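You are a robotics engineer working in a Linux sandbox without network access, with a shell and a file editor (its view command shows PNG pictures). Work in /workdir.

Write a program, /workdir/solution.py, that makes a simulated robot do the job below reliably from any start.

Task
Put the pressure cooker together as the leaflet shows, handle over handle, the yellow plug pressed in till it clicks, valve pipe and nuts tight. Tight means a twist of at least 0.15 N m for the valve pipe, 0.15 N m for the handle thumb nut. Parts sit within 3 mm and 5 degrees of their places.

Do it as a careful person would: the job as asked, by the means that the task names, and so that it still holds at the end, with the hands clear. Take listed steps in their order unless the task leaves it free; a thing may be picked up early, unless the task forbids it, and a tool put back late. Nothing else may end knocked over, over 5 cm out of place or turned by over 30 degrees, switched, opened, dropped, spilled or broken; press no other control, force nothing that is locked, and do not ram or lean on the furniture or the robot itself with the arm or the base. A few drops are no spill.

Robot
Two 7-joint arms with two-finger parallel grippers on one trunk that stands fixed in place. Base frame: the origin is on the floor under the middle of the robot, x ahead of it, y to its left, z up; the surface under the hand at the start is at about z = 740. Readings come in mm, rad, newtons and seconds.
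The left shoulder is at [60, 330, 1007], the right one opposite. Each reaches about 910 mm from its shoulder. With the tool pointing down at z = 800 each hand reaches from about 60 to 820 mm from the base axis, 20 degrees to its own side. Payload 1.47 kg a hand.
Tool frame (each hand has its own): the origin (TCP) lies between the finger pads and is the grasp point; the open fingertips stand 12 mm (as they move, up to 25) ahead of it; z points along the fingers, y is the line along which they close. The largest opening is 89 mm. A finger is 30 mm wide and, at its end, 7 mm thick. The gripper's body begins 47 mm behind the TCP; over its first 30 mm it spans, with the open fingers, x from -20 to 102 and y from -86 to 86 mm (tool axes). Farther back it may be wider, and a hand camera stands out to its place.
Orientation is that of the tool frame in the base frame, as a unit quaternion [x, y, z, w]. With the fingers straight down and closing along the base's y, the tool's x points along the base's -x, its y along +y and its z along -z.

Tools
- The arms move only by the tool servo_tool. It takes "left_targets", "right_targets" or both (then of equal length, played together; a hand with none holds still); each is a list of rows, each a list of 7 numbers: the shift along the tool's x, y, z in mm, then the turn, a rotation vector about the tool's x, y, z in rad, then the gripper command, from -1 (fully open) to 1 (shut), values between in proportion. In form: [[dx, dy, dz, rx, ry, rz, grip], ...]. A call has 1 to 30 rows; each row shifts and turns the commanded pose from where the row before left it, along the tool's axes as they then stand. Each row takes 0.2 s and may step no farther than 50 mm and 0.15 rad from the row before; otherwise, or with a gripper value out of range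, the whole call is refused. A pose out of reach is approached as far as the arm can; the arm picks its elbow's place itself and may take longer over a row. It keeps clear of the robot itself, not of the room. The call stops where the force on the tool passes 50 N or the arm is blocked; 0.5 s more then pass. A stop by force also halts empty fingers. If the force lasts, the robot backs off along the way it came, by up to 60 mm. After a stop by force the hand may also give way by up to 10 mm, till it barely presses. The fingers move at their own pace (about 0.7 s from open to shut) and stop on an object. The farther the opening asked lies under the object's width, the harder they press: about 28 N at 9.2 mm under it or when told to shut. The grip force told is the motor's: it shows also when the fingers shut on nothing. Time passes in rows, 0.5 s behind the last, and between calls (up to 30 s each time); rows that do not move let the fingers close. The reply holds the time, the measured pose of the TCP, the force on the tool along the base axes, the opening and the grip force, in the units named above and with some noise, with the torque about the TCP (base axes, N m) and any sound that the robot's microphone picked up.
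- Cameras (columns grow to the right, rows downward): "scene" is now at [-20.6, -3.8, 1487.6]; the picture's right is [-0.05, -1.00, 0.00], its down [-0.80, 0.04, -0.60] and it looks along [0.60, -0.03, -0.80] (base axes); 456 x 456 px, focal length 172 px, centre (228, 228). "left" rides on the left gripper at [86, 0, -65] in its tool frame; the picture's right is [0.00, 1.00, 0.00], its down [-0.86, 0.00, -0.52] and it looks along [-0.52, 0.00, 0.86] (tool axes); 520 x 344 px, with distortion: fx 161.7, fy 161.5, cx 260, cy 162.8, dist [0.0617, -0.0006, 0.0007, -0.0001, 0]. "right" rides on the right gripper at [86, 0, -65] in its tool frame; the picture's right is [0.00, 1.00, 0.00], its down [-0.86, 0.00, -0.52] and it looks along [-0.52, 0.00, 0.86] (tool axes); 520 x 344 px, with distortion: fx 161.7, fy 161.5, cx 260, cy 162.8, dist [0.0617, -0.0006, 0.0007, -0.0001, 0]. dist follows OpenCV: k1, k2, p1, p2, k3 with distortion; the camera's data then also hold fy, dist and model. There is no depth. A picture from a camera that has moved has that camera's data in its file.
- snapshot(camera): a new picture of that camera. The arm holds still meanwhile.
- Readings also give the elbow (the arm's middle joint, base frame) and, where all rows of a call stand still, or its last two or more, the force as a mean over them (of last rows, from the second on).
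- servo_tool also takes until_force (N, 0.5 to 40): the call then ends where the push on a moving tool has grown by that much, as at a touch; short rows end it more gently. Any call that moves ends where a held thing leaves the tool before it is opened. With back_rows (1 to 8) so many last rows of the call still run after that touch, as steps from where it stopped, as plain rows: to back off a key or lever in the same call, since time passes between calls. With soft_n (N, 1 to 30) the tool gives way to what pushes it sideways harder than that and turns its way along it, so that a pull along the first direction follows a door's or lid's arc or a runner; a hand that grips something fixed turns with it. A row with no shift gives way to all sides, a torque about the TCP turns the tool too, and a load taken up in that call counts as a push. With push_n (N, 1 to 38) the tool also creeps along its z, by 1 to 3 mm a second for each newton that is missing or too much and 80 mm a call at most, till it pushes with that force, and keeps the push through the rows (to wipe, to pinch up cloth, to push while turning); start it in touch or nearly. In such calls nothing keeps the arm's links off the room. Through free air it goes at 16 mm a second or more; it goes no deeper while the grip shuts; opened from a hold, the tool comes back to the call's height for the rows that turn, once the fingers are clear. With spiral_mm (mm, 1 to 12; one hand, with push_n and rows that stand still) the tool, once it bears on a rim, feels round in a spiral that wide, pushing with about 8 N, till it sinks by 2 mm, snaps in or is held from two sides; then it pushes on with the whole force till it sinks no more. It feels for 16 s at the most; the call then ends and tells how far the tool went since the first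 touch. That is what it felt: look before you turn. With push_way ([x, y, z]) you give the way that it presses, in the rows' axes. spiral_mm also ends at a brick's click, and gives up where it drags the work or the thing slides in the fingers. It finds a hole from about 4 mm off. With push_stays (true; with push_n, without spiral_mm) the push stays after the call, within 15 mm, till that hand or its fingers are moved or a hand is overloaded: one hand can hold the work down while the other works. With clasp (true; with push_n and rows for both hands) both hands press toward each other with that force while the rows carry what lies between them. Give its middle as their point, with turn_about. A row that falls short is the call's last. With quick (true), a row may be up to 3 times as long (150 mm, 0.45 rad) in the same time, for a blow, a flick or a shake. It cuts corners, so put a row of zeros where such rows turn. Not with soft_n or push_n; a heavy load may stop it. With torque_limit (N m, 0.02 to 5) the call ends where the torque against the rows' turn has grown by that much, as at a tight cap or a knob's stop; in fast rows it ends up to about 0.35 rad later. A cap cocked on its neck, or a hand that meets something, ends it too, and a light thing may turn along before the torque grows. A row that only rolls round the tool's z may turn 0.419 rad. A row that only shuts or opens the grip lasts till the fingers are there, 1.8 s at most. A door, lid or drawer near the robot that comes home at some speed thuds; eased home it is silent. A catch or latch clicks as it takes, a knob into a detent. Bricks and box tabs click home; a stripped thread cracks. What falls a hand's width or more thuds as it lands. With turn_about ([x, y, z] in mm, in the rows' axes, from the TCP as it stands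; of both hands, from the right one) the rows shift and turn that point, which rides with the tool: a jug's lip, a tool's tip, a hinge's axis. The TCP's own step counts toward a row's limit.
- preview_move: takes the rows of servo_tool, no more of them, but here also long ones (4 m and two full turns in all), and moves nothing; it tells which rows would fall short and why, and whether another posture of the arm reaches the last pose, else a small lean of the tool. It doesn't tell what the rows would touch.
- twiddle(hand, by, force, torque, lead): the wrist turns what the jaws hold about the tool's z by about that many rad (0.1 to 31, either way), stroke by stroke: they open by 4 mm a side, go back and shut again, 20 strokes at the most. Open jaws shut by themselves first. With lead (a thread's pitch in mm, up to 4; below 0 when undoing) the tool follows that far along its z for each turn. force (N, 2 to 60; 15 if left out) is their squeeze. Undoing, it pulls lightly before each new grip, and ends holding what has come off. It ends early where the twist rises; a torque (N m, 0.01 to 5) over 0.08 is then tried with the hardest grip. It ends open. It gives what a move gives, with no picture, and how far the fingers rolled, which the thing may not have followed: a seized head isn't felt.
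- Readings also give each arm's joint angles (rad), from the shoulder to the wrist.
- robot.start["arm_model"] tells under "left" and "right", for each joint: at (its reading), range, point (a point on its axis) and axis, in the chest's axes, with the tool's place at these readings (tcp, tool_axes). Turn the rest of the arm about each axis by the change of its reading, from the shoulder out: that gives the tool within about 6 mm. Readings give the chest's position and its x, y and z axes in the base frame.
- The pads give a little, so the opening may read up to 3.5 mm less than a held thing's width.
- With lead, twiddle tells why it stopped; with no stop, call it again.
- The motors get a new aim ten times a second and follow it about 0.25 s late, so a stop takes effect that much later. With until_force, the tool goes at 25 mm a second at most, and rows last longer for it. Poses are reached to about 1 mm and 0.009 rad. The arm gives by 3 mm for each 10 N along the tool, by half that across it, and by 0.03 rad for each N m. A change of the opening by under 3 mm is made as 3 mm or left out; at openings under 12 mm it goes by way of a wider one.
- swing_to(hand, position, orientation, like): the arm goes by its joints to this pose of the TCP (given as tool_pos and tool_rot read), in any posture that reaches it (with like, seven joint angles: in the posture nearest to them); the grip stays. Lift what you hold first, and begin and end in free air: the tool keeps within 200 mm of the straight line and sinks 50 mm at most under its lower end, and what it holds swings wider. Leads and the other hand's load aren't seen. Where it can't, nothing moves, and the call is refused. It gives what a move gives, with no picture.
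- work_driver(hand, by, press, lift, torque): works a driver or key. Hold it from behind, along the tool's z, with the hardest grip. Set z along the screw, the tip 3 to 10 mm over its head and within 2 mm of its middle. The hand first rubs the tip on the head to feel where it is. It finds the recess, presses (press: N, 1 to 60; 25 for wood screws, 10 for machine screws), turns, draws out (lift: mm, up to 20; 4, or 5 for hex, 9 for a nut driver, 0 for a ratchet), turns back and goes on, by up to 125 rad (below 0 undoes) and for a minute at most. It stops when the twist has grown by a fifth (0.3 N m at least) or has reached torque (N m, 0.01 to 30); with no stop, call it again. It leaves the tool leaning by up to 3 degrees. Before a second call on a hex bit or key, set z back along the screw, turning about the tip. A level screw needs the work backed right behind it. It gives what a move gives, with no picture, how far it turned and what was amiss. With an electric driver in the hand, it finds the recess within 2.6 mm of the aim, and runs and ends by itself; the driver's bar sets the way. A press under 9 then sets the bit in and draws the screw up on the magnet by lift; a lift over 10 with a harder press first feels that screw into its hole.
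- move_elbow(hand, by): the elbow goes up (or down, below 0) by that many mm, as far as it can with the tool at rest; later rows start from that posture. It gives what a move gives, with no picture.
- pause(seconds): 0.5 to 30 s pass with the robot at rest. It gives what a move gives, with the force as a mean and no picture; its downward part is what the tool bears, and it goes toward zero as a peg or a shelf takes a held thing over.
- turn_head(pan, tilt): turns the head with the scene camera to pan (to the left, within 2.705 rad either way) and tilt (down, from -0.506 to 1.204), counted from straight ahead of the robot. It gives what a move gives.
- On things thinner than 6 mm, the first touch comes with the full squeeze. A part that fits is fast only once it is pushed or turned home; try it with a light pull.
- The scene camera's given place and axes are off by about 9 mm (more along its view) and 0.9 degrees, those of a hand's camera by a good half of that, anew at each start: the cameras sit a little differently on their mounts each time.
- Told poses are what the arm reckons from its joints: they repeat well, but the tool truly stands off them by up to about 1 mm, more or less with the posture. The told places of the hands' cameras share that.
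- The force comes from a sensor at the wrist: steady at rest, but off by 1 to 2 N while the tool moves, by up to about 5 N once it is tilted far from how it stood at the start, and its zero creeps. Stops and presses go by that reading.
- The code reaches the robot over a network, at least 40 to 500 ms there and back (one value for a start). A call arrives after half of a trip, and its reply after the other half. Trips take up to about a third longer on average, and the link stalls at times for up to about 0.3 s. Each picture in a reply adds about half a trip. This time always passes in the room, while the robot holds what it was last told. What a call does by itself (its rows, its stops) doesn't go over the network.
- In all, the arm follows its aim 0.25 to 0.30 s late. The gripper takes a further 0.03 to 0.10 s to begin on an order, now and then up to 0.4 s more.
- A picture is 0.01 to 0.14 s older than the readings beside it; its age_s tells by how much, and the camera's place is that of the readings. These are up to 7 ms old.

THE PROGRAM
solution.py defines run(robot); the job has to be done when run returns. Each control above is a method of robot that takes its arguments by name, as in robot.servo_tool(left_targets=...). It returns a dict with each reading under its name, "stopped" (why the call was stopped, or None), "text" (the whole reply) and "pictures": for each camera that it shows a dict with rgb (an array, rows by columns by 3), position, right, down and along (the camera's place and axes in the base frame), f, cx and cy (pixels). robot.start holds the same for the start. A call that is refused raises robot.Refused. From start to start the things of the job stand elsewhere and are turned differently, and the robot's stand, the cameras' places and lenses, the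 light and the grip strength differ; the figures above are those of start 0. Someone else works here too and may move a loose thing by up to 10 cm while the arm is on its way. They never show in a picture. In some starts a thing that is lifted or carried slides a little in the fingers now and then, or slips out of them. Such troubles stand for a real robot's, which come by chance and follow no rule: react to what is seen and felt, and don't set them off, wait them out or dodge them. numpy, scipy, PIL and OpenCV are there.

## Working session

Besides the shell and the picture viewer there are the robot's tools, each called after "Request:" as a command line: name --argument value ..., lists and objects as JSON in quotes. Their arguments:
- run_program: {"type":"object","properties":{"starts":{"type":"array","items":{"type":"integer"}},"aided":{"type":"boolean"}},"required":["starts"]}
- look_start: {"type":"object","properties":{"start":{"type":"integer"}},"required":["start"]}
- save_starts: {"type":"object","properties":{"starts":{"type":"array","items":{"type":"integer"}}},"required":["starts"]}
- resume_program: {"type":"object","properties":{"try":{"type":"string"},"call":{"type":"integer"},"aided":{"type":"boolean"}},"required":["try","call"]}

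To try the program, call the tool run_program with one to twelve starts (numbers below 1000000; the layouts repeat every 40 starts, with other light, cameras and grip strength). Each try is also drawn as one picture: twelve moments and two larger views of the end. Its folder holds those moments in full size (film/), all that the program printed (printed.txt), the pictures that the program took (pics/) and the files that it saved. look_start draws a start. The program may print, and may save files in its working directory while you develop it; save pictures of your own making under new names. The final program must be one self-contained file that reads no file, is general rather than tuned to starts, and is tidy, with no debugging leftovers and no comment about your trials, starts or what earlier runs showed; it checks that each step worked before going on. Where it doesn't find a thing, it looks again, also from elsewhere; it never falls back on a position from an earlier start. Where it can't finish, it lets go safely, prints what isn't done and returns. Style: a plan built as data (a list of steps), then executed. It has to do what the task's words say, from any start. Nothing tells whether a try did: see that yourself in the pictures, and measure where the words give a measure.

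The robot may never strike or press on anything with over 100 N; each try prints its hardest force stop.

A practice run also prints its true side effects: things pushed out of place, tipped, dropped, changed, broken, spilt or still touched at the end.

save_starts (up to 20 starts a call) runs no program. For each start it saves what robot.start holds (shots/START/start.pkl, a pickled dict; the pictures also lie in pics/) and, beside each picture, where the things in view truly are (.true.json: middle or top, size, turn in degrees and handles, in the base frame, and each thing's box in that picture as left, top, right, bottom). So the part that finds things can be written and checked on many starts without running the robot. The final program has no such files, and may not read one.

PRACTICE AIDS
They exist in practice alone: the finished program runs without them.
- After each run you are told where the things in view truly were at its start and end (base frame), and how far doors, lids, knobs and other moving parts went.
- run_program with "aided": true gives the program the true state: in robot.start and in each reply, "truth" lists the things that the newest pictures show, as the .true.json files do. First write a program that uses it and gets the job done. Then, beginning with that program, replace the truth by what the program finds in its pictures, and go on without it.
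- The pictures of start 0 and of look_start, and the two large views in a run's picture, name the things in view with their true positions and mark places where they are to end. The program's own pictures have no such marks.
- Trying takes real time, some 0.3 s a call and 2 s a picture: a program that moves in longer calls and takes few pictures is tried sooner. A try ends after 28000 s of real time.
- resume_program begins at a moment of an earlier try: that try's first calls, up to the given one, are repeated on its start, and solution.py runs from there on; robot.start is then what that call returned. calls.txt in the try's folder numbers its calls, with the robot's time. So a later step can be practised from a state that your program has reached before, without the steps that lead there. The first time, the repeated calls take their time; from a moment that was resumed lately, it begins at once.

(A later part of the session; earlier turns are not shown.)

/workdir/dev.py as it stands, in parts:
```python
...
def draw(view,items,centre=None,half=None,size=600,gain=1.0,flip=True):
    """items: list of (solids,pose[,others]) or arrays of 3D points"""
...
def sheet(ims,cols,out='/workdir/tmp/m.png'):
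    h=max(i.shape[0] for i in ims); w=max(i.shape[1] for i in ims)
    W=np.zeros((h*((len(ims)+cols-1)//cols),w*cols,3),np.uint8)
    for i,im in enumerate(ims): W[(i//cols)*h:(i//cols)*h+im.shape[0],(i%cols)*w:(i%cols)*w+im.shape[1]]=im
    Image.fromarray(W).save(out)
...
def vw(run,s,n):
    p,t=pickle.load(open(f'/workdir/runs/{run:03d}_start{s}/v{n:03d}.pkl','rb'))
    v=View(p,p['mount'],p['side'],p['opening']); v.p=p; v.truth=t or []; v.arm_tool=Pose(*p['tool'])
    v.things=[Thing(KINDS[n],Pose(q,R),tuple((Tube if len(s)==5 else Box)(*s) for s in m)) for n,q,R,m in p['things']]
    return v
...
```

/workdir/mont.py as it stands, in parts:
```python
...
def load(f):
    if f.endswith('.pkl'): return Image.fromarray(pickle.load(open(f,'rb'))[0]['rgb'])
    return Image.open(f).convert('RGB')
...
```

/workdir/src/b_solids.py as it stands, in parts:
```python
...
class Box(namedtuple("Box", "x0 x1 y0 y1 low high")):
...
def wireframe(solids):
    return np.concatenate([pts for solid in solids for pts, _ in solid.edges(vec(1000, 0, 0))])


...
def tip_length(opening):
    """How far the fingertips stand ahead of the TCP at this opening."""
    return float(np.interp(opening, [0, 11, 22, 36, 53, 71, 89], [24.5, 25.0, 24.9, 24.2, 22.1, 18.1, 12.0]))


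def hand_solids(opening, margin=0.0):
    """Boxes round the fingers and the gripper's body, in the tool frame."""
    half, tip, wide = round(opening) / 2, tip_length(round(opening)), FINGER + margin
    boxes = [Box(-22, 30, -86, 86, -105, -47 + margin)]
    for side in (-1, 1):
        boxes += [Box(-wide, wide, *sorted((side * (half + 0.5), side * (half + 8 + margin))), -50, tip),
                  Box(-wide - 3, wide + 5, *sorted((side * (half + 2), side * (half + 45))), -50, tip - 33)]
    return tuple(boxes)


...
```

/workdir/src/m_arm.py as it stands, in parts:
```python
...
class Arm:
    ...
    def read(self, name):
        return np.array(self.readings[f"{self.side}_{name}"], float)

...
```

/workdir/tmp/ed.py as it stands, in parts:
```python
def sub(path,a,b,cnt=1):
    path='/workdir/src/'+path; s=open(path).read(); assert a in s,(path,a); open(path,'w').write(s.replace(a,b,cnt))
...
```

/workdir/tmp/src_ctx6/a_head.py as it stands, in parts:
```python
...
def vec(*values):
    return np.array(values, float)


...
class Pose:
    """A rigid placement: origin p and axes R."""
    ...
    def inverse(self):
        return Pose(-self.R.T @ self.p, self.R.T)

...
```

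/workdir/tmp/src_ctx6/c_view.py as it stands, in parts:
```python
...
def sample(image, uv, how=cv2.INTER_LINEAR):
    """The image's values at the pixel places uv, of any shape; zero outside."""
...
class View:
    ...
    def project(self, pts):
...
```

```bash
cd /workdir; cat src/p_steps.py src/z_plan.py
```

```text
# ---------------------------------------------------------------- the steps

# Where a part goes: its origin in the frame of what takes it; how high over that it first meets the mark
# (the solids that take it); how far it must then sink to have entered, under what push and with what play.
Seat = namedtuple("Seat", "kind x z mouth entry push play mark", defaults=((),))
RIM_SEAT = Seat(LID, 0, LID_SEAT, 12, 9, 5, 2.0)
PLUG_SEAT = Seat(PLUG, SOCKET_X, SOCKET_TOP - 8, 8, 2.5, 7, 0.8, LID.solids[4:5])
WASHER_SEAT = Seat(WASHER, 0, BOSS_TOP, 11.4, 4, 3, 0.55, LID.solids[2:4])
PIPE_SEAT = Seat(PIPE, 0, BOSS_TOP + 3, 8.4, 1.8, 3, 0.7, LID.solids[2:4])
WEIGHT_SEAT = Seat(WEIGHT, 0, BOSS_TOP + 16.7, 15.6, 10, 3, 0.7, (PIPE.body.moved(0, BOSS_TOP + 3),))
HANDLE_SEAT = Seat(HANDLE, 0, BRACKET_TOP, 25, 19, 4, 0.7)
NUT_SEATS = [Seat(NUT, x, BRACKET_TOP + TAB_TOP, 13, 1.2, 2.5, 0.7) for x in STUDS_X]
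HANDLE_WAY = rad(120)
STROKE = 4.2
TIGHT = 0.21
# Where the left hand holds the cooker: the fingertips' x and z on the lid, and the lean of the wrist.
BY_BRACKET, BY_HANDLES = (125, 5, rad(20)), (218, -3, rad(35))


class Job(Hands):
    """The steps of the leaflet. Each looks first, so that it can be tried again after a mishap."""

    def __init__(self, robot):
        super().__init__(robot)
        self.begun = set()
        self.lid_home = None

    def get_bearings(self):
        """Find the things on the table, and gauge the right camera at the gasket."""
        for shift in STATION_SHIFTS:
            self.survey(shift)
            if len(self.all_of(POT, GASKET, LID)) == 3:
                gasket = self.one(GASKET)
                gasket.pose = Pose(self.gauge(self.arms["right"], gasket.pose.p))
                return
        raise Trouble("pot, lid and gasket were not all found")

    def pot_merit(self, goal):
        """How well both hands can work at the pot and beside it, once it is drawn to goal."""
        start = self.one(POT).pose.p
        trays = [Box(-165, 165, -120, 120, -1, 1).gap(tray.pose.inverse() @ goal.p[None])[0] - 84
                 for tray in self.all_of(*TRAYS)]
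        room = trays + [min(apart(thing.middle, goal.p) - 135, from_path(thing.middle, start, goal.p) - 100)
                        for thing in self.all_of(*SMALL) if apart(thing.middle, start) > 95]
        room += [apart(thing.middle, goal @ (X * 220)) - 110 for thing in self.all_of(HANDLE)]
        room += [self.arms[side].slack(Pose(goal @ vec(x, 0, 240), pointing_down(np.pi)))
                 for side, x in (("left", 0), ("right", STUDS_X[1]))]
        return -1 if min(trays) < 3 else 500 - norm(np.minimum(np.array(room) - 25, 0)) - 0.04 * abs(goal.p[1] + 20)

    def stand_pot(self):
        """Draw the pot to where both hands reach all of it."""
        x = max(540, self.one(TRAYS[0]).pose.p[0] - 105)
        grips = [Grip(Pose((185, 0, 128), pointing_down(yaw)), 60, 27.5) for yaw in (0, np.pi)]
        grips += [Grip(upright(np.zeros(3), at) @ Pose((87, 0, 127), pointing_down(yaw)), 50, 14.3)
                  for at in degrees(30, 330, 15) for yaw in (np.pi / 2, -np.pi / 2)]
        for _ in range(4):
            pot = self.find(POT)
            goal = best([upright((x, y, TABLE), HANDLE_WAY) for y in range(-160, 141, 10)], self.pot_merit, "no room for the pot")
            if (abs(pot.pose.p[0] - x) < 15 and abs(wrap(goal.yaw - pot.pose.yaw)) < rad(12)
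                    and self.pot_merit(pot.pose) > self.pot_merit(goal) - 8):
                return
            self.drag(pot, grips, goal)
        raise Trouble("the pot did not come to its place")

    def lay_gasket(self):
        """Lay the gasket round the pot's lip, and again if it has come to lie askew."""
        arm = self.arms["right"]
        for _ in range(4):
            pot, gasket = self.find(POT), self.find(GASKET)
            seat = Pose(pot.pose.p + Z * FLANGE)
            if apart(gasket.pose.p, seat.p) < 3.5 and abs(gasket.pose.p[2] - seat.p[2]) < 2 and gasket.pose.tilt < rad(1.5):
                self.fitted.append(GASKET)
                pot.mounted = (GASKET.body.moved(0, FLANGE),)
                return
            move = seat.shifted(Z * 20) @ gasket.pose.inverse()
            grips = [Grip(gasket.pose @ upright(Z * z, at) @ tips_at(X * 89.6, pointing_down(yaw), 8.3), 30, 8.3)
                     for z in (0.5, 2.5) for at in degrees(0, 345, 15) for yaw in (np.pi / 2, -np.pi / 2)]
            self.pick(arm, gasket, self.grip_for(arm, gasket, grips, move))
            self.carry(seat.shifted(Z * 35), pot)
            arm.settle(seat.shifted(Z * 12) @ self.load.held.inverse())
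            arm.touch(-Z * 14, 3)
            self.let_go(arm, 20)
            self.put(GASKET, seat)
        raise Trouble("the gasket does not lie in its place")

    def gauge_left(self):
        self.gauge(self.arms["left"], self.one(POT).pose.p + Z * FLANGE)
        self.survey()

    def pick_lid(self, arm, lid, goal):
        """Take the lid by its boss, so that it can be set down at goal."""
        grips = [Grip(lid.pose @ tips_at(Z * 23, pointing_down(yaw), 27.9), 56, 27.9) for yaw in degrees(0, 345, 15)]
        self.pick(arm, lid, self.grip_for(arm, lid, grips, goal @ lid.pose.inverse()))

    def set_lid(self):
        arm = self.arms["left"]
        pot = self.find(POT, arm)
        lid = self.find(LID, arm)
        seat, self.lid_home = pot.pose.shifted(Z * LID_SEAT), lid.pose
        self.pick_lid(arm, lid, seat)
        self.carry(seat.shifted(Z * 36), pot)
        self.insert(seat, RIM_SEAT)
        self.let_go(arm, 56)
        self.things.append(Thing(LID, seat, lid.mounted))
        self.fitted.append(LID)
        self.begun.add(RIM_SEAT)

    def lid_is_askew(self):
        """Look at the lid from three sides. Tells whether it rides on the pot's lip."""
        arm, lid = self.arms["left"], self.one(LID)
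        pose, share = spot_tilt(self.look_round(arm, lid.pose.p + Z * 15), lid)
        if share < 0.35 or (pose.tilt < rad(2.5) and pose.p[2] < TABLE + LID_SEAT + 2.5):
            return False
        lid.pose = pose
        return True

    def mend_lid(self):
        """Where the lid has come askew, lift it off, put pot and gasket right, and set it on again."""
        if LID in self.fitted and self.lid_is_askew():
            arm, lid = self.arms["left"], self.one(LID)
            home = upright(self.lid_home.p, lid.pose.yaw)
            self.pick_lid(arm, lid, home)
            self.fitted = [kind for kind in self.fitted if kind not in (GASKET, LID)]
            self.one(POT).mounted = ()
            self.lay_down(home)
        if GASKET not in self.fitted:
            self.survey()
            self.stand_pot()
            self.lay_gasket()
        if LID not in self.fitted:
            self.set_lid()
            self.line_up()

    def recover(self):
        """Back off after a mishap, and see that it has not upset the lid."""
        self.back_off()
        if RIM_SEAT in self.begun:
            self.mend_lid()

    def find_pot_handle(self, arm):
        """See which way the pot's handle points under the lid, from other sides if need be."""
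        pot = self.one(POT)
        for side in (None, *(pot.pose.yaw + degrees(0, 270, 90))):
            if side is not None:
                self.look_over(arm, pot.pose.p + Z * LIP + 55 * toward(side), 215, side + np.pi / 2)
            pose, score = spot_turn(self.view, pot, pot.pose, self.covers(pot), 0.03)
            if score > 0.21:
                pot.pose = fit([self.view], POT.solids[2:], pose, vec(0, 0, 0, 0, 0, 0.1), covers=self.covers(pot))[0]
                return pot.pose.yaw
        raise Trouble("the pot's handle does not show")

    def line_up(self, within=rad(2.5)):
        """Turn the lid till its bracket stands over the pot's handle."""
        arm = self.arms["right"]
        grips = [Grip(tips_at(vec(122, 0, 10), pointing_down(yaw), 26), 46, 26) for yaw in (0, np.pi)]
        for _ in range(4):
            lid = self.find(LID, arm)
            yaw = self.find_pot_handle(arm)
            if abs(wrap(yaw - lid.pose.yaw)) < within:
                return
            self.drag(lid, grips, upright(lid.pose.p, yaw))
        raise Trouble("the lid did not come round")

    def sight(self, arm, seat):
        """Look down on the seat. Returns the pose that the part is to have there."""
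        lid = self.one(LID)
        at = vec(np.mean(STUDS_X) if seat is HANDLE_SEAT else seat.x, 0, seat.z + seat.mouth)
        for _ in range(2):
            view = self.look_across(arm, lid, lid.pose @ at, 135)
            if self.track(view, lid, True) < 15:
                pose = lid.pose
                if seat.mark:
                    pose = fit([view], seat.mark, pose, LEVEL, (1.5, 1.2), [(lid.solids, pose)])[0]
                return pose @ Pose((seat.x, 0, seat.z))
            self.find(LID, arm)
        raise Trouble(f"the seat of the {seat.kind.name} does not show")

    def bears(self, seat):
        """Whether the part shows on its seat, once it has been brought there."""
        if seat not in self.begun:
            return False
        lid = self.find(LID, self.arms["right"])
        return coverage(self.view, seat.kind, lid.pose @ Pose((seat.x, 0, seat.z))) > 0.5

    def mount(self, seat):
        self.fitted.append(seat.kind)
        self.one(LID).mounted += tuple(solid.moved(seat.x, seat.z) for solid in seat.kind.solids)

    def place(self, seat, roll=None):
        """Fetch a small part and set it on its seat, at about this roll of the wrist. Returns the arm, still holding it."""
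        kind = seat.kind
        p = self.sight(self.arms["right"], seat).p
        self.fetch(kind)
        arm, held = self.load.arm, self.load.held

        def merit(pose):
            goal = pose @ held.inverse()
            room = self.fitness(arm, goal.shifted(Z * (seat.mouth + 10)), kind.width + 12)
            if goal.R[2, 2] > -0.8:
                return room if room < 0 else room + 1 + np.cos(arm.roll(goal))
            return room if room < 0 else room + 1 + np.cos(goal.yaw if roll is None else arm.roll(goal) - roll)

        pose = best([upright(p, yaw) for yaw in degrees(0, 350, 10)], merit, f"there is no room to set the {kind.name} down")
        self.carry(pose.shifted(Z * (seat.mouth + 14)), self.one(LID))
        self.begun.add(seat)
        self.insert(pose, seat)
        return arm

    def put_on(self, seat):
        if not self.bears(seat):
            self.let_go(self.place(seat), seat.kind.width + 12)
            if not self.bears(seat):
                raise Trouble(f"the {seat.kind.name} is not on its seat")
        self.mount(seat)

    def feel_top(self, pose, kind):
        """Set the shut fingers on top of the part that should be at pose. Returns by how much it stands higher."""
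        arm = self.arms["right"]
        top = tips_at(pose @ (Z * kind.height), pointing_down(pose.yaw + np.pi / 2), 0)
        arm.set_opening(0)
        self.travel(arm, top.shifted(Z * 14))
        arm.settle(arm.aim, 0.6)
        arm.touch(-Z * 18, 4)
        return arm.tool.p[2] - top.p[2]

    def press_home(self, seat):
        """Press the part till it clicks."""
        arm = self.arms["right"]
        proud = self.feel_top(self.sight(arm, seat), seat.kind) - arm.tool.p[2]
        arm.follow([arm.aim] * 12, push_n=37)
        arm.ease()
        proud += arm.tool.p[2]
        self.let_go(arm, 40)
        if abs(proud) > (2.5 if arm.clicks else 1):
            raise Trouble(f"the {seat.kind.name} is not home")

    def hold_handles(self, x, z, lean):
        """Shut the left hand on the lid's bracket or the handles, with the wrist leaning outward."""
        arm = self.arms["left"]
        pose = self.one(LID).pose @ tips_at(vec(x, 0, z), pointing_down(np.pi, -lean), 27)
        arm.set_opening(FULL_OPENING)
        arm.move(pose @ Pose(-Z * 130), pose @ Pose(-Z * 65))
        if arm.touch(pose.p - arm.aim.p, 6, 5):
            raise Trouble("the fingers met something on their way to the handles")
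        arm.set_opening(0)
        if abs(arm.opening - 27) > 2.5:
            raise Trouble("the fingers missed the handles")

    def leave_handles(self):
        arm = self.arms["left"]
        arm.set_opening(60)
        arm.move(arm.aim @ Pose(-Z * 100))
        self.park(arm)

    def screw_grip(self, seat, p, yaw=None):
        """The right hand's pose on a threaded part at p; where no yaw is given, rolled back for a full stroke."""
        yaw = self.arms["right"].bearing(p) + np.pi + STROKE / 2 if yaw is None else yaw
        return tips_at(vec(*p[:2], TABLE + LID_SEAT + seat.z + seat.kind.body.low + 3), pointing_down(yaw), seat.kind.width)

    def take_hold(self, seat, grip):
        arm = self.arms["right"]
        arm.settle(grip, 0.7)
        arm.set_opening(0)
        if abs(arm.opening - seat.kind.width) > 2.5:
            if 3 < arm.opening < 10:
                self.begun.remove(seat)  # the fingers hold the bare thread
            raise Trouble(f"the fingers missed the {seat.kind.name} on its thread")

    def stroke(self, seat, push):
        """Turn the part in the fingers as far as the wrist goes, and let go. Tells whether the twist rose on the way."""
        arm = self.arms["right"]
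        risen = arm.spin(STROKE / 2 - arm.roll(arm.aim), 0.2, torque_limit=0.08, push_n=push)["stopped"]
        arm.ease()
        arm.set_opening(seat.kind.width + 9)
        return bool(risen)

    def run_down(self, seat, push):
        """Look where the part is and give it up to three strokes. Tells whether the twist has risen."""
        arm, risen = self.arms["right"], False
        grip = self.screw_grip(seat, self.sight(arm, seat).p)
        arm.set_opening(seat.kind.width + 9)
        self.travel(arm, grip.shifted(Z * 35))
        for _ in range(3):
            if not risen:
                arm.spin(-STROKE / 2 - arm.roll(arm.aim), 0.4)
                self.take_hold(seat, grip)
                risen = self.stroke(seat, push)
        arm.move(arm.aim.shifted(Z * 35))
        return risen

    def tighten(self, seat, hold):
        """Turn the part in small steps while the left hand holds the cooker. Tells whether the wrist feels it tight."""
        arm, tight = self.arms["right"], False
        pose = self.sight(arm, seat)
        grip = self.screw_grip(seat, pose.p, pose.yaw + 0.25)
        self.travel(arm, grip.shifted(Z * 35))
        self.hold_handles(*hold)
        for _ in range(3):
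            if not tight:
                arm.move(grip)
                rest = arm.twist()
                self.take_hold(seat, grip)
                tight = any(arm.creep(0.08) - rest > TIGHT for _ in range(6))
                arm.set_opening(seat.kind.width + 9)
        self.leave_handles()
        arm.move(arm.aim.shifted(Z * 35))
        return tight

    def screw_on(self, seat, push, hold):
        """Set the part on its thread, turn it down and tighten it."""
        kind = seat.kind
        if seat not in self.begun:
            arm = self.place(seat, -STROKE / 2)
            if arm.side == "right" and arm.tool.R[2, 2] < -0.99:
                self.stroke(seat, push)
            self.let_go(arm, kind.width + 9)
        else:
            self.line_up(rad(6))
        if not any(self.run_down(seat, push) and self.tighten(seat, hold) for _ in range(8)):
            raise Trouble(f"the {kind.name} did not get tight")
        arm = self.arms["right"]
        proud = self.feel_top(self.sight(arm, seat), kind)
        self.let_go(arm, 40)
        if abs(proud) > 2.5:
            raise Trouble(f"the {kind.name} is not down on its seat")
        self.mount(seat)

    def set_handle(self):
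        arm = self.arms["left"]
        if not self.bears(HANDLE_SEAT):
            pose = self.sight(arm, HANDLE_SEAT)
            handle = self.find(HANDLE)
            grips = [Grip(handle.pose @ tips_at(vec(x, 0, z), pointing_down(yaw), 27.5), 46, 27.5)
                     for x, z in ((122, 2), (145, 2), (168, 2), (168, 9.8)) for yaw in (0, np.pi)]
            self.pick(arm, handle, self.grip_for(arm, handle, grips, pose.shifted(Z * 20) @ handle.pose.inverse()))
            self.carry(pose.shifted(Z * 42), self.one(LID))
            self.begun.add(HANDLE_SEAT)
            self.insert(pose, HANDLE_SEAT)
            self.let_go(arm, 46)
            if not self.bears(HANDLE_SEAT):
                raise Trouble("the handle is not on its seat")
        self.mount(HANDLE_SEAT)

    def square_handles(self):
        """Squeeze both handles between the fingers, so that one stands right over the other."""
        self.line_up(rad(6))
        self.park(self.arms["right"])
        self.hold_handles(*BY_HANDLES)
        self.leave_handles()

    def clear_hands(self):
        for arm in self.arms.values():
            self.park(arm)

# ---------------------------------------------------------------- the plan

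PLAN = [
    ("find the things", Job.get_bearings),
    ("stand the pot within reach", Job.stand_pot),
    ("lay the gasket on the pot", Job.lay_gasket),
    ("gauge the left camera", Job.gauge_left),
    ("set the lid on", Job.set_lid),
    ("turn the lid's bracket over the pot's handle", Job.line_up),
    ("set the plug in its socket", Job.put_on, PLUG_SEAT),
    ("press the plug home", Job.press_home, PLUG_SEAT),
    ("put the washer on", Job.put_on, WASHER_SEAT),
    ("screw the valve pipe tight", Job.screw_on, PIPE_SEAT, 8, BY_BRACKET),
    ("see that the lid still sits true", Job.mend_lid),
    ("turn the lid back over the pot's handle", Job.line_up),
    ("put the weight on", Job.put_on, WEIGHT_SEAT),
    ("put the lid handle on", Job.set_handle),
    ("screw the inner thumb nut tight", Job.screw_on, NUT_SEATS[0], 3, BY_HANDLES),
    ("screw the outer thumb nut tight", Job.screw_on, NUT_SEATS[1], 2, BY_HANDLES),
    ("square handle over handle", Job.square_handles),
    ("take the hands away", Job.clear_hands),
]
TRIES = 6


def attempt(job, name, action, *details):
    """Carry out one step; after a mishap, back off and try again. Tells whether it is done."""
    for tried in range(TRIES):
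        try:
            if tried:
                job.recover()
            action(job, *details)
            return True
        except Trouble as trouble:
            print(f"{name}: {trouble}")
    return False


def run(robot):
    job = Job(robot)
    for index, step in enumerate(PLAN):
        if not attempt(job, *step):
            attempt(job, "let go", Job.back_off)
            attempt(job, *PLAN[-1])
            print("Not done:", "; ".join(name for name, *_ in PLAN[index:-1]))
            return
    print("The pressure cooker is put together.")
```

```bash
cd /workdir; ls runs/048_start32; cat runs/048_start32/printed.txt; cat > tmp/fv.py <<'E'
exec(open('dev.py').read())
ims=[]
for n in (1,2,3,4):
    v=vw(48,32,n); p,R,o=pickle.load(open(f'runs/048_start32/r{n}.pkl','rb')); T=Pose(p,R)
    hs=hand_solids(o)
    pts=np.concatenate([T@wireframe((s,)) for s in hs[1:]])
    im=draw(v,[pts],centre=T@vec(0,0,-10),half=75,size=700,gain=1.4,flip=False)
    ims.append(im)
sheet(ims,2)
E
python3 tmp/fv.py
```

```text
calls.txt
film
film.png
log.txt
pics
printed.txt
r1.pkl
r2.pkl
r3.pkl
r4.pkl
solution.py
v001.pkl
v002.pkl
v003.pkl
v004.pkl
1 [479.8, -4.7, 985.3] y0.0 t90 [479.9, -55.3, 1080.6] y0.1 t180 30.0
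2 [479.8, -4.7, 985.4] y0.0 t90 [479.7, -54.9, 1079.9] y-89.8 t180 30.0
3 [479.8, -4.7, 985.4] y0.0 t90 [479.6, -54.9, 1079.9] y-89.8 t180 0.0
4 [479.8, -4.4, 985.4] y-45.0 t90 [480.0, -54.7, 1080.1] y-89.8 t180 45.5
The pressure cooker is put together.
```

View /workdir/tmp/m.png

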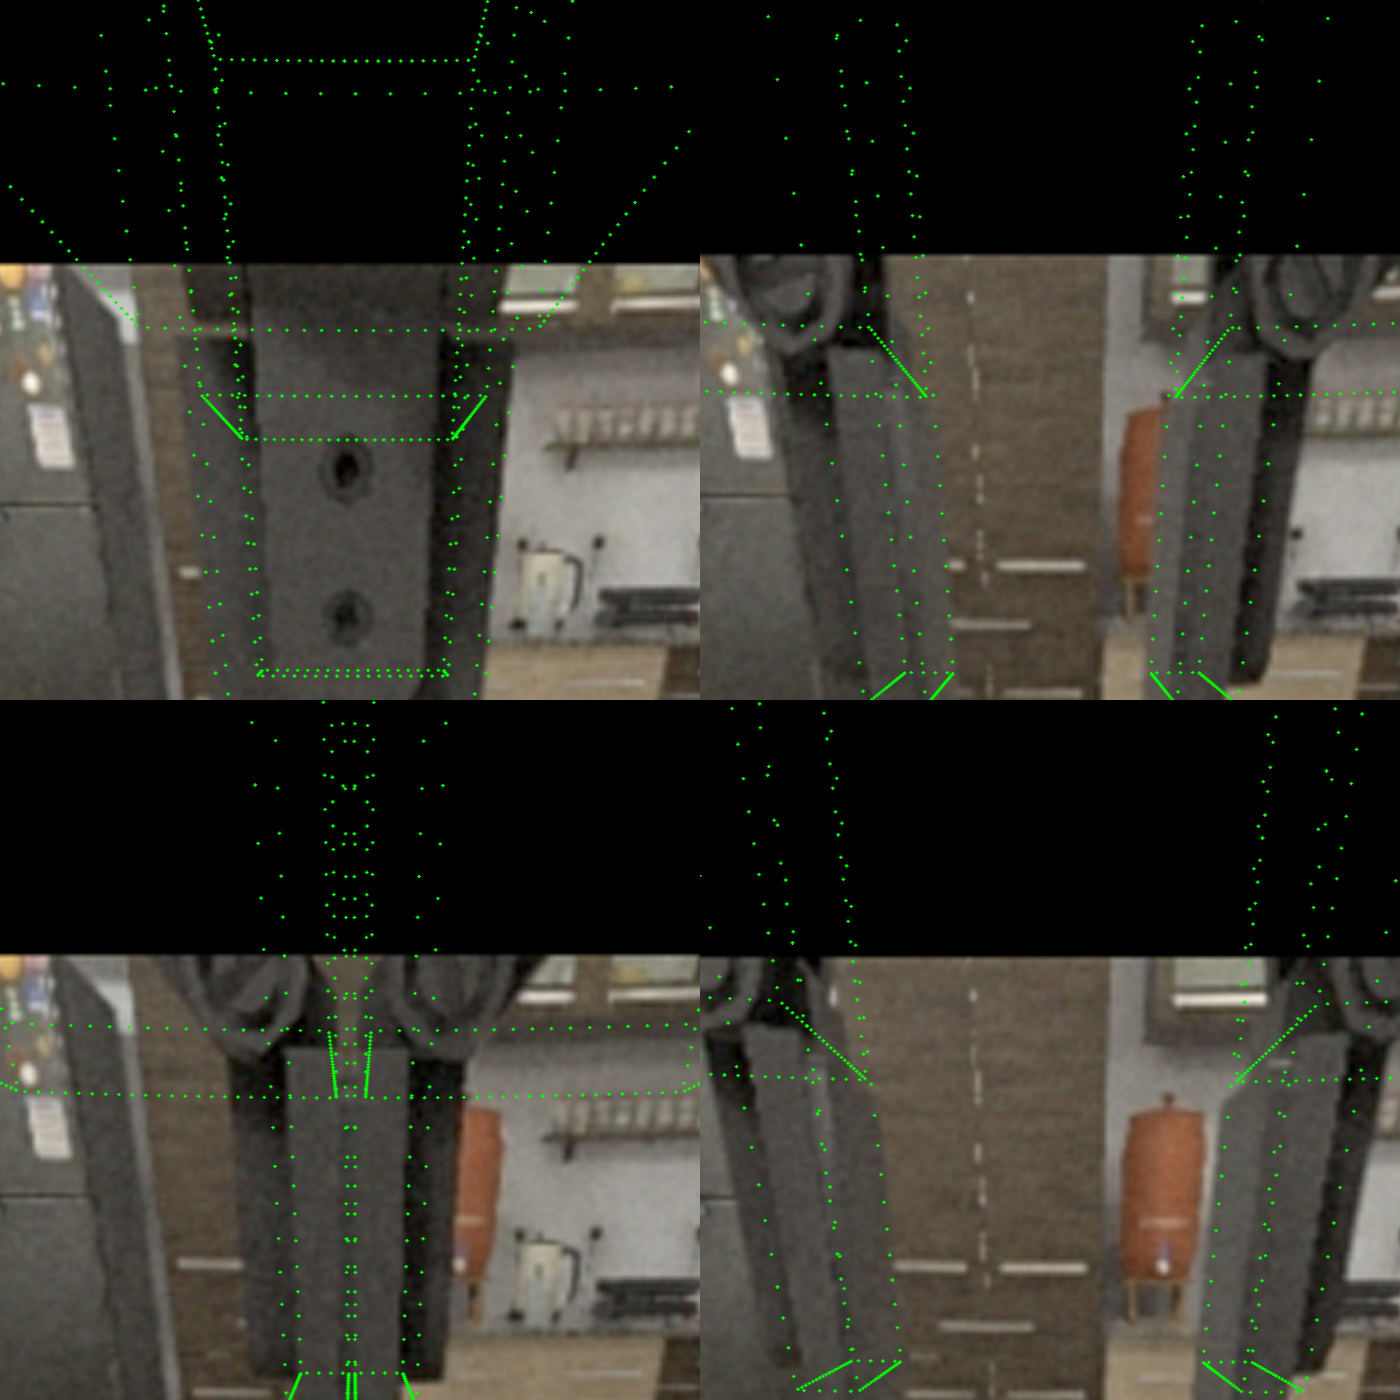

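```bash
cd /workdir; cat > tmp/fv.py <<'E'
exec(open('dev.py').read())
ims=[]
for n in (1,2,3,4):
    v=vw(48,32,n); p,R,o=pickle.load(open(f'runs/048_start32/r{n}.pkl','rb')); T=Pose(p,R)
    tip=tip_length(o)
    # orthographic resampling of the near face of the fingers
    a,b=np.meshgrid(np.arange(-50,50,1/7),np.arange(-25,35,1/7))
    eye=T.inverse()@v.camera.p
    if n==1: P=np.stack([a,0*a+np.sign(eye[1])*(o/2+7),b],-1)
    else: P=np.stack([0*a+np.sign(eye[0])*15,a,b],-1)
    im=sample(v.rgb,v.project(T@P),cv2.INTER_CUBIC); im=(255*(np.clip(im,0,255)/255)**(1/1.6)).astype(np.uint8).copy()
    for t in range(-50,51,10): cv2.line(im,(int((t+50)*7),0),(int((t+50)*7),12),(0,255,0),1); cv2.putText(im,str(t),(int((t+50)*7)+2,22),0,0.4,(0,255,0))
    for t in range(-20,35,5): cv2.line(im,(0,int((t+25)*7)),(12,int((t+25)*7)),(0,255,0),1); cv2.putText(im,str(t),(14,int((t+25)*7)+4),0,0.4,(0,255,0))
    cv2.line(im,(0,int((tip+25)*7)),(700,int((tip+25)*7)),(255,0,255),1)
    print(n,o,eye)
    ims.append(im)
sheet(ims,2)
E
python3 tmp/fv.py
```

```text
1 30.0 [  -0.67 -115.86    9.46]
2 30.0 [-115.58    0.37    8.53]
3 0.0 [-115.5     0.27    8.2 ]
4 45.5 [-115.7    0.7    8.4]
```

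View /workdir/tmp/m.png

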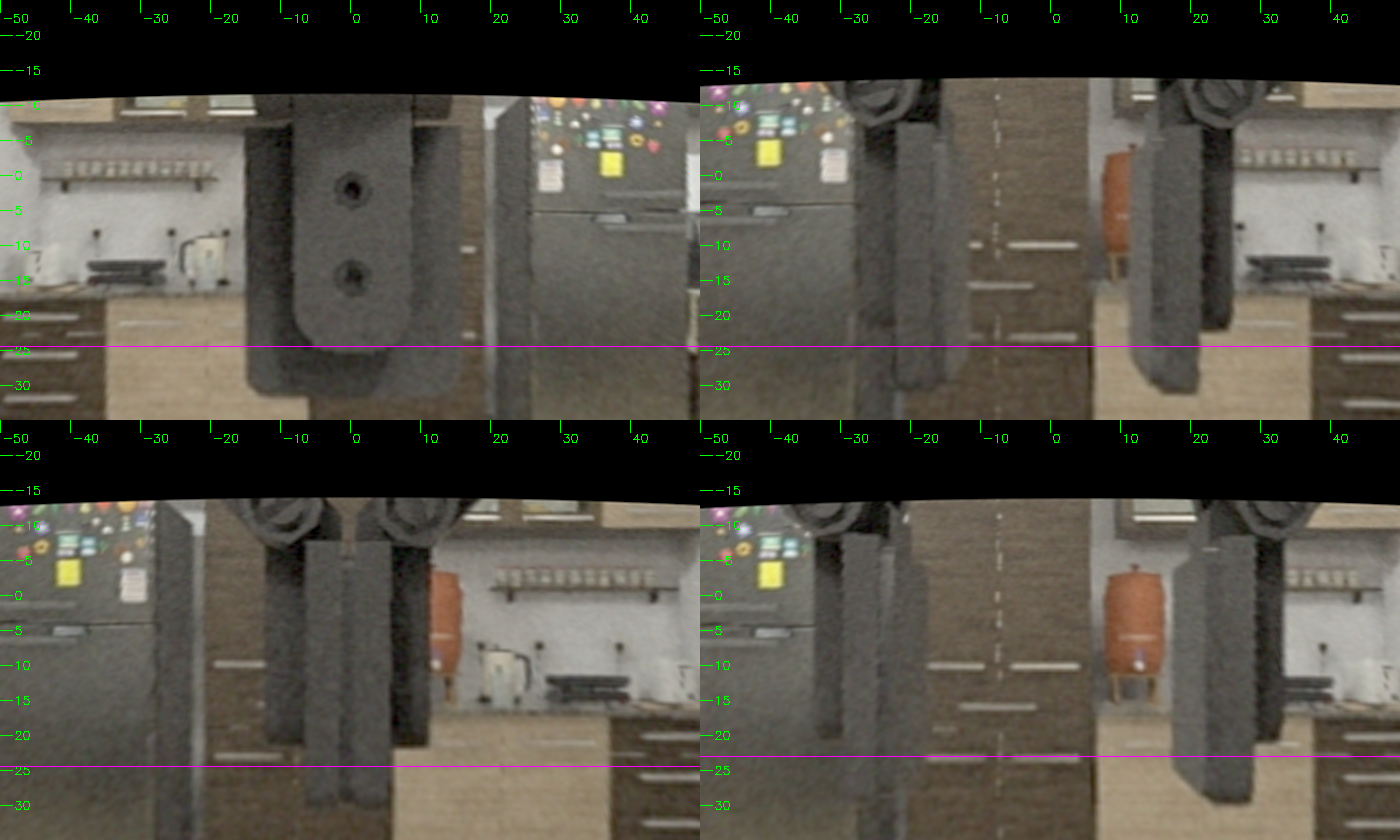

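```bash
cd /workdir; cat tmp/ed.py tmp/drop.py tmp/fl.py src/dbg.py lg.sh
```

```text
def sub(path,a,b,cnt=1):
    path='/workdir/src/'+path; s=open(path).read(); assert a in s,(path,a); open(path,'w').write(s.replace(a,b,cnt))
def between(path,a,b,new):
    path='/workdir/src/'+path; s=open(path).read(); i=s.index(a); j=s.index(b,i) if b else len(s); open(path,'w').write(s[:i]+new+s[j:])
B,C,D,E,A,N,H,P,ZP='b_solids.py c_view.py d_ring.py e_find.py m_arm.py n_bench.py o_hands.py p_steps.py z_plan.py'.split()

def truths(kind): return [(t['centre'],t['tilt']) for t in STATE['truth'] if SHORT.get(t['name'],'?') in kind.name]
def drops(job):
    rng=np.random.default_rng(int(job.arms['left'].read('tool_pos').sum()*10)); lost=set(); res=[]
    for kind in KINDS_:
        if kind in lost: continue
        log('=====','drop test',kind.name); notes=[]
        for tried in range(4):
            try:
                job.fetch(kind); arm,thing,grip,held=job.load
                over=job.one(TRAYS[0]).pose@vec(rng.uniform(-70,30),rng.uniform(-40,40),170)
                pose=best([upright(over,y) for y in degrees(0,350,10)],lambda P:(lambda g:min(job.fitness(arm,g,30),5)+(job.fitness(arm,g,30)>0)*(1+np.cos(arm.roll(g))))(P@held.inverse()),'no room')
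                job.travel(arm,pose@held.inverse()); arm.look()
                t=min(truths(kind),key=lambda t:norm(vec(*t[0])-over),default=None)
                ok=t and norm(vec(*t[0])-over-Z*kind.height/2)<5 and t[1]<8
                notes.append(f"t{np.degrees(thing.pose.tilt):.0f}"+('' if ok else f" BAD{t and ((vec(*t[0])-over-Z*kind.height/2).round(),t[1])} #{STATE['n']}"))
                job.travel(arm,Pose(over+Z*rng.uniform(-90,-30),grip.pose.R))
                arm.grip=0.1; job.load=None; way=vec(*rng.uniform(-1,1,2)*8,40)
                arm.follow([arm.aim.shifted(way*k) for k in (1,2,3)]); arm.aim=arm.tool
                break
            except Trouble as e:
                log('!!!!!',e); notes.append(str(e)[:50]+f" #{STATE['n']}"); job.back_off()
                if 'not found' in str(e): lost.add(kind); break
        else: lost.add(kind)
        res.append(kind.name+': '+', '.join(notes))
    print(' | '.join(res))
KINDS_=[PLUG,WASHER,PIPE,WEIGHT,NUT]*3
PLAN[6:]=[('drops',drops),PLAN[-1]]
# fl.py run start n... : the log round the given looks, and a picture of each with the known things drawn in
exec(open('/workdir/dev.py').read())
import re
run=int(sys.argv[1]); ims=[]
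for a in sys.argv[2:]:
    s,n=map(int,a.split('/')); L=open(f'/workdir/runs/{run:03d}_start{s}/log.txt').read().split('\n')
    i=next(i for i,l in enumerate(L) if f'look #{n} ' in l)
    k=max(k for k in range(i+12) if k<len(L) and ('identify' in L[k]) and k<=i+4)
    m=max(q for q in range(k) if 'small' in L[q]); n0=int(re.search(r'#(\d+)',L[m-1])[1]) if '#' in L[m-1] else n
    e=next(q for q in range(i,len(L)) if '!!!!!' in L[q] or q==len(L)-1 or q>i+14)
    print('--',a)
    for l in L[k:e+1]:
        if 'coverage' in l or '< find' in l or '! take' in l or '! shift' in l or '> shift' in l: continue
        l=re.sub(r'\s+',' ',l.replace(', ',',')).replace('until_force','uf'); l=re.sub(r'stopped in row (\d+) \(\w+ hand\): the (\w+).*',r'S\1 \2',l); l=re.sub(r'Tz \S+ ','',l)
        if 'look' in l: l=re.sub(r'(look #\d+).*\|',r'\1',l)
        print(l[:150])
    c=vec(*map(float,re.findall(r'-?\d+\.?\d*',L[k].split('[')[-1])))
    v=vw(run,s,n0); w=vw(run,s,n)
    for u in (v,w):
        im=draw(u,[(t.solids,t.pose) for t in w.things if t.kind in (*SMALL,RESTS,TRAYS[0]) and len(u.outline(t.solids,t.pose)[0])],centre=c,half=50,size=250,flip=False); cv2.putText(im,a,(3,14),0,.5,(255,0,0),1); ims.append(im)
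sheet(ims,6)


# ======================================================= development only
import os, pickle, re, time, functools, traceback
np.set_printoptions(precision=1,suppress=True,linewidth=200)
SHORT={'small pressure cooker pot':'pot','lid gasket':'gasket','small pressure cooker lid':'lid','valve washer':'washer','valve weight':'weight','lid handle':'handle','safety plug':'plug','valve pipe':'pipe','handle thumb nut':'nut'}
LOG=open('log.txt','w'); STATE={'n':0,'job':None,'depth':0,'truth':[]}
def log(*a):
    j=STATE['job']; t=j.arms['left'].readings.get('t',0) if j else 0
    print(f"{t:6.1f}"+' '*(1+STATE['depth']),*a,file=LOG,flush=True)
def pp(P): return f"{P.p.round(1).tolist()} y{np.degrees(P.yaw):.1f} t{np.degrees(P.tilt):.0f}"
def show(v):
    if isinstance(v,Pose): return pp(v)
    if isinstance(v,Arm): return v.side
    if isinstance(v,Thing): return v.kind.name+' '+pp(v.pose)
    if isinstance(v,Kind): return v.name
    if isinstance(v,View): return f"#{getattr(v,'n','?')}"
    if type(v).__name__=='Seat': return 'seat '+v.kind.name
    if isinstance(v,list) and len(v)>1: return '[..]'
    if isinstance(v,(tuple,list)): return '('+', '.join(map(show,v))+')'
    if isinstance(v,(float,np.floating)): return f"{v:.2f}"
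    if isinstance(v,dict): return 'reply'
    return str(v)
def trace(cls,*names):
    for name in names:
        if not hasattr(cls,name): continue
        def make(f,name):
            @functools.wraps(f)
            def g(self,*a,**k):
                log('>',name,*map(show,a)); STATE['depth']+=1
                try: r=f(self,*a,**k)
                except Exception as e:
                    STATE['depth']-=1; log('!',name,repr(e)); raise
                STATE['depth']-=1
                if r is not None: log('<',name,show(r))
                return r
            return g
        setattr(cls,name,make(getattr(cls,name),name))
def _look(self):
    self.call('pause',seconds=0.5); r=self.robot.snapshot(camera=self.side); p=dict(r['pictures'][self.side]); STATE['n']+=1; n=STATE['n']
    p.update(opening=self.opening,tool=(self.tool.p,self.tool.R),mount=self.mount,side=self.side)
    j=STATE['job']; p['things']=[(t.kind.name,t.pose.p,t.pose.R,[tuple(s) for s in t.mounted]) for t in j.things]; p['fitted']=[k.name for k in j.fitted]
    p['load']=j.load and (j.load.thing.kind.name,j.load.held.p,j.load.held.R); p['joints']=self.read('joint angles')
    p['where']=[f.name for f in traceback.extract_stack() if f.name not in('g','_look','run','_run')][-4:]
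    pickle.dump((p,r.get('truth')),open(f'v{n:03d}.pkl','wb')); STATE['truth']=r.get('truth') or []
    v=View(p,self.mount,self.side,self.opening); v.n=n
    near=[f"{SHORT[t['name']]}{[int(c) for c in t['centre']]}y{t['yaw']:.0f}t{t['tilt']:.0f}" for t in STATE['truth'] if t['name'] in SHORT and norm(vec(*t['centre'])-self.tool.p)<120]
    log(f'look #{n}',self.side,pp(self.tool),'w',self.opening,'|',' '.join(near).replace(', ',','))
    return v
Arm.look=_look
_call=Arm.call
def _logged(self,name,**o):
    r=_call(self,name,**o); opts={k:v for k,v in o.items() if 'targets' not in k} if name!='swing_to' else 'swung'
    if name!='pause' and (opts or any(f.name=='tighten' for f in traceback.extract_stack()[-8:]) and self.grip>.9 or r['stopped'] or r.get('heard') or STATE.get('grip')!=(self.side,self.grip)):
        log('.',self.side,opts,self.tool.p,'F',self.read('force'),'Tz',self.read('wrist_torque')[2],'w',self.opening,(r['stopped'] or '')[:70],('HEARD '+str(r['heard'])) if r.get('heard') else '')
    STATE['grip']=(self.side,self.grip)
    return r
Arm.call=_logged
_fit=fit
def fit(*a,**k):
    r=_fit(*a,**k)
    if traceback.extract_stack(limit=2)[0].name not in('spot_handle','<listcomp>','rated','spot_tilt'): log('fit',pp(r[0]),f'share {r[1]:.2f}')
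    return r
_fit_ring=fit_ring
def fit_ring(*a,**k):
    r=_fit_ring(*a,**k); log('fit_ring',pp(r[0]),f'{np.degrees(r[0].tilt):.1f}',f'misfit {r[1]:.2f}'); return r
_small=small_parts
def small_parts(*a,**k):
    r=_small(*a,**k); log('small',' '.join(f"{t.kind.name}{t.middle.round(1).tolist()}t{np.degrees(t.pose.tilt):.0f}" for t in r)); return r
_identify=identify
def identify(*a):
    r=_identify(*a); log('identify',show(r),r.middle); return r
_coverage=coverage
def coverage(*a,**k):
    r=_coverage(*a,**k)
    if a[1] is not POT: log(f'coverage {r:.2f}')
    return r
trace(Job,'survey','find','gauge','take','shift','insert','sight','recover','feel_top','tighten','run_down','hold_handles','nudge_gasket','line_up','drag','lay_down','bears','lid_is_askew','mend_lid','back_off')
trace(Arm,'swing')
_spot_turn=spot_turn
def spot_turn(*a,**k):
    r=_spot_turn(*a,**k); log(f'spot_turn {np.degrees(r[0].yaw):.0f} score {r[1]:.2f}'); return r
_init=Job.__init__
def _job(self,robot): _init(self,robot); STATE['job']=self
Job.__init__=_job
ALL_SEATS=[PLUG_SEAT,WASHER_SEAT,PIPE_SEAT,WEIGHT_SEAT,HANDLE_SEAT,*NUT_SEATS,RIM_SEAT]
def _step(name,f):
    def g(job,*a):
        log('=====',name); STATE['depth']=0
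        pickle.dump(dict(things=[(t.kind.name,t.pose.p,t.pose.R,[tuple(s) for s in t.mounted]) for t in job.things],fitted=[k.name for k in job.fitted],mounts={s:a.mount for s,a in job.arms.items()},begun=[ALL_SEATS.index(s) for s in job.begun],t=job.arms['left'].readings.get('t',0)),open((lambda f: f+'.again'*os.path.exists(f))(f"state_{[s[0] for s in PLAN].index(name)+STATE.get('first',0)}.pkl"),'wb'))
        try: return f(job,*a)
        except Exception as e:
            log('!!!!!',name,repr(e)); raise
    return g
PLAN[:]=[(s[0],_step(s[0],s[1]),*s[2:]) for s in PLAN]
def resume(folder,index):
    """continue from the saved state before plan step index"""
    st=pickle.load(open(f'/workdir/runs/{folder}/state_{index}.pkl','rb')); del PLAN[:index]; STATE['first']=index
    kinds={k.name:k for k in (*TRAYS,RESTS,POT,GASKET,LID,HANDLE,*SMALL)}
    def _job(self,robot):
        if 'left_tool_pos' not in robot.start: robot.start.update(robot.pause(seconds=.5))
        _init(self,robot); STATE['job']=self
        self.things=[Thing(kinds[n],Pose(p,R),tuple((Tube if len(s)==5 else Box)(*s) for s in m)) for n,p,R,m in st['things']]
        self.fitted=[kinds[n] for n in st['fitted']]; self.begun={ALL_SEATS[i] for i in st['begun']}
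        if LID in self.fitted: self.begun.add(RIM_SEAT); self.lid_home=next(Pose(p,R) for n,p,R,m in pickle.load(open(f'/workdir/runs/{folder}/state_4.pkl','rb'))['things'] if n=='lid')
        for s,a in self.arms.items(): a.mount=st['mounts'][s]; a.grip=float(np.clip(1-2*a.opening/88.8,-1,1))
    Job.__init__=_job
#!/bin/bash
# lg.sh run start from to [grep -v pattern]
sed -n "/$3/,/$4/p" /workdir/runs/$(printf %03d $1)_start$2/log.txt | grep -v "${5:-^$}" | sed -e 's/stopped in row \([0-9]*\) ([a-z]* hand): the \([a-z]*\).*\(HEARD.*\)/S\1 \2 \3/; s/stopped in row \([0-9]*\) ([a-z]* hand): the \([a-z]*\).*/S\1 \2/; s/  */ /g; s/, /,/g; s/{}//; s/until_force/uf/; s/torque_limit/tl/;'"s/'//g" | cut -c1-${W:-170}
```

```bash
cd /workdir; cat > tmp/e6.py <<'E'
exec(open('tmp/ed.py').read())
sub(B,'''        boxes += [Box(-wide, wide, *sorted((side * (half + 0.5), side * (half + 8 + margin))), -50, tip),
''','''        boxes += [Box(-wide, wide, *sorted((side * (half + 0.5), side * (half + 7.5 + margin))), -50, tip),
                  Box(-9 - margin, 9 + margin, *sorted((side * (half + 2), side * (half + 13.5 + margin))), -50, tip - 6),
''')
sub(B,'"""Boxes round the fingers and the gripper\'s body, in the tool frame."""','"""Boxes round the gripper\'s body and each finger\'s pad, carrier and links, in the tool frame."""')
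E
python3 tmp/e6.py; cat runs/047_start5/printed.txt runs/047_start32/printed.txt runs/047_start34/printed.txt; grep -n "look #15[3-4] \|no room" runs/047_start5/log.txt | cut -c1-200;  python3 tmp/fl.py 47 5/154 34/145 34/159
```

```text
plug: t90 | washer: t0 | valve pipe: t0 | weight: t0 | nut: the fingers missed the nut #59, t0, the robot refused: row 3 steps farther than a row  #63, t0 | plug: t90, the robot refused: row 3 steps farther than a row  #79, the fingers missed the plug #95, the fingers missed the plug #98, the fingers missed the plug #101 | washer: t0 BAD(array([-2.,  0., -0.]), 180) #105 | valve pipe: t0, the robot refused: row 3 steps farther than a row  #109, t0, the robot refused: row 3 steps farther than a row  #118, t0 | weight: t0 | nut: t0, the robot refused: row 3 steps farther than a row  #135, t90, the robot refused: row 3 steps farther than a row  #139, t90, the robot refused: row 3 steps farther than a row  #149, there is no room to lay the nut down #154 | washer: t0 BAD(array([ 0.,  0., -0.]), 180) #158, the robot refused: row 3 steps farther than a row  #158, t0 BAD(array([-1., -0., -0.]), 179) #165 | valve pipe: there is no room to lay the nut down #169, there is no room to lay the nut down #173, there is no room to lay the nut down #177, there is no room to lay the nut down #181 | weight: t0
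The pressure cooker is put together.
lay the gasket on the pot: there is no room to take the gasket
plug: t90 | washer: t0, the robot refused: row 3 steps farther than a row  #51, t0 BAD(array([-0.,  0.,  0.]), 180) #58, the robot refused: row 3 steps farther than a row  #58, t0 BAD(array([-1.,  0., -0.]), 180) #65 | valve pipe: t0 | weight: t0 | nut: t0, the robot refused: row 3 steps farther than a row  #77, t0, the robot refused: row 3 steps farther than a row  #81, t0 | plug: t90 | washer: the fingers met something on their way to the wash #98, t0 BAD(array([ 1., -1., -0.]), 180) #105 | valve pipe: t90, the robot refused: row 3 steps farther than a row  #109, the valve pipe could not be taken up #131, t90 | weight: t0 | nut: t0 | plug: t90 | washer: the fingers met something on their way to the wash #162, the fingers missed the washer #165, t0 BAD(array([-0., -0., -0.]), 180) #169 | valve pipe: t90 | weight: t0, the robot refused: row 3 steps farther than a row  #180, t90 | nut: t0, the robot refused: row 3 steps farther than a row  #198, t0
The pressure cooker is put together.
plug: t90, the robot refused: row 3 steps farther than a row  #40, t90 | washer: t0, the robot refused: row 3 steps farther than a row  #53, t0 BAD(array([ 1., -0.,  0.]), 180) #60, the robot refused: row 3 steps farther than a row  #60, the right arm did not get through: stopped in row  #66, the right arm did not get through: stopped in row  #75 | valve pipe: t0, the robot refused: row 3 steps farther than a row  #79, t0 | weight: the right arm did not get through: stopped in row  #88, t90 | nut: the fingers met something on their way to the nut #105, t0 | plug: t90 | valve pipe: t0 | weight: t90 | nut: the fingers met something on their way to the nut #131, t0 | plug: t90 | valve pipe: t0 |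 weight: there is no room to lay the weight down #145, the weight is no longer where it was seen #148, the weight is no longer where it was seen #151, the weight is no longer where it was seen #154 | nut: the fingers met something on their way to the nut #157, there is no room to lay the nut down #159, the fingers met something on their way to the nut #162, the fingers met something on their way to the nut #167
The pressure cooker is put together.
712:1488.0   look #153 right [490.4, -231.1, 821.1] y0.2 t180 w 31.2 | weight[584,-270,757]y97t0 pipe[579,-233,759]y-86t0 nut[558,-231,752]y-153t180 nut[492,-255,755]y90t90
714:1494.5   look #154 right [490.8, -335.7, 822.4] y0.2 t180 w 31.2 | nut[492,-255,755]y90t90
718:1494.5  ! shift Trouble('there is no room to lay the nut down')
719:1494.5  !!!!! there is no room to lay the nut down
782:1616.9  ! shift Trouble('there is no room to lay the nut down')
783:1616.9  !!!!! there is no room to lay the nut down
796:1643.3  ! shift Trouble('there is no room to lay the nut down')
797:1643.3  !!!!! there is no room to lay the nut down
810:1669.9  ! shift Trouble('there is no room to lay the nut down')
811:1669.9  !!!!! there is no room to lay the nut down
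824:1696.1  ! shift Trouble('there is no room to lay the nut down')
825:1696.1  !!!!! there is no room to lay the nut down
-- 5/154
1494.5 identify nut [557.8,-231.0,760.0] y180.0 t180 [ 557.8 -231. 752. ]
1494.5 !!!!! there is no room to lay the nut down
-- 34/145
1216.6 identify weight [591.7,-220.9,768.5] y180.0 t180 [ 591.7 -220.9 756.2]
1216.6 !!!!! there is no room to lay the weight down
-- 34/159
1310.5 identify nut [624.9,-260.6,760.0] y180.0 t180 [ 624.9 -260.6 752. ]
1310.5 !!!!! there is no room to lay the nut down
```

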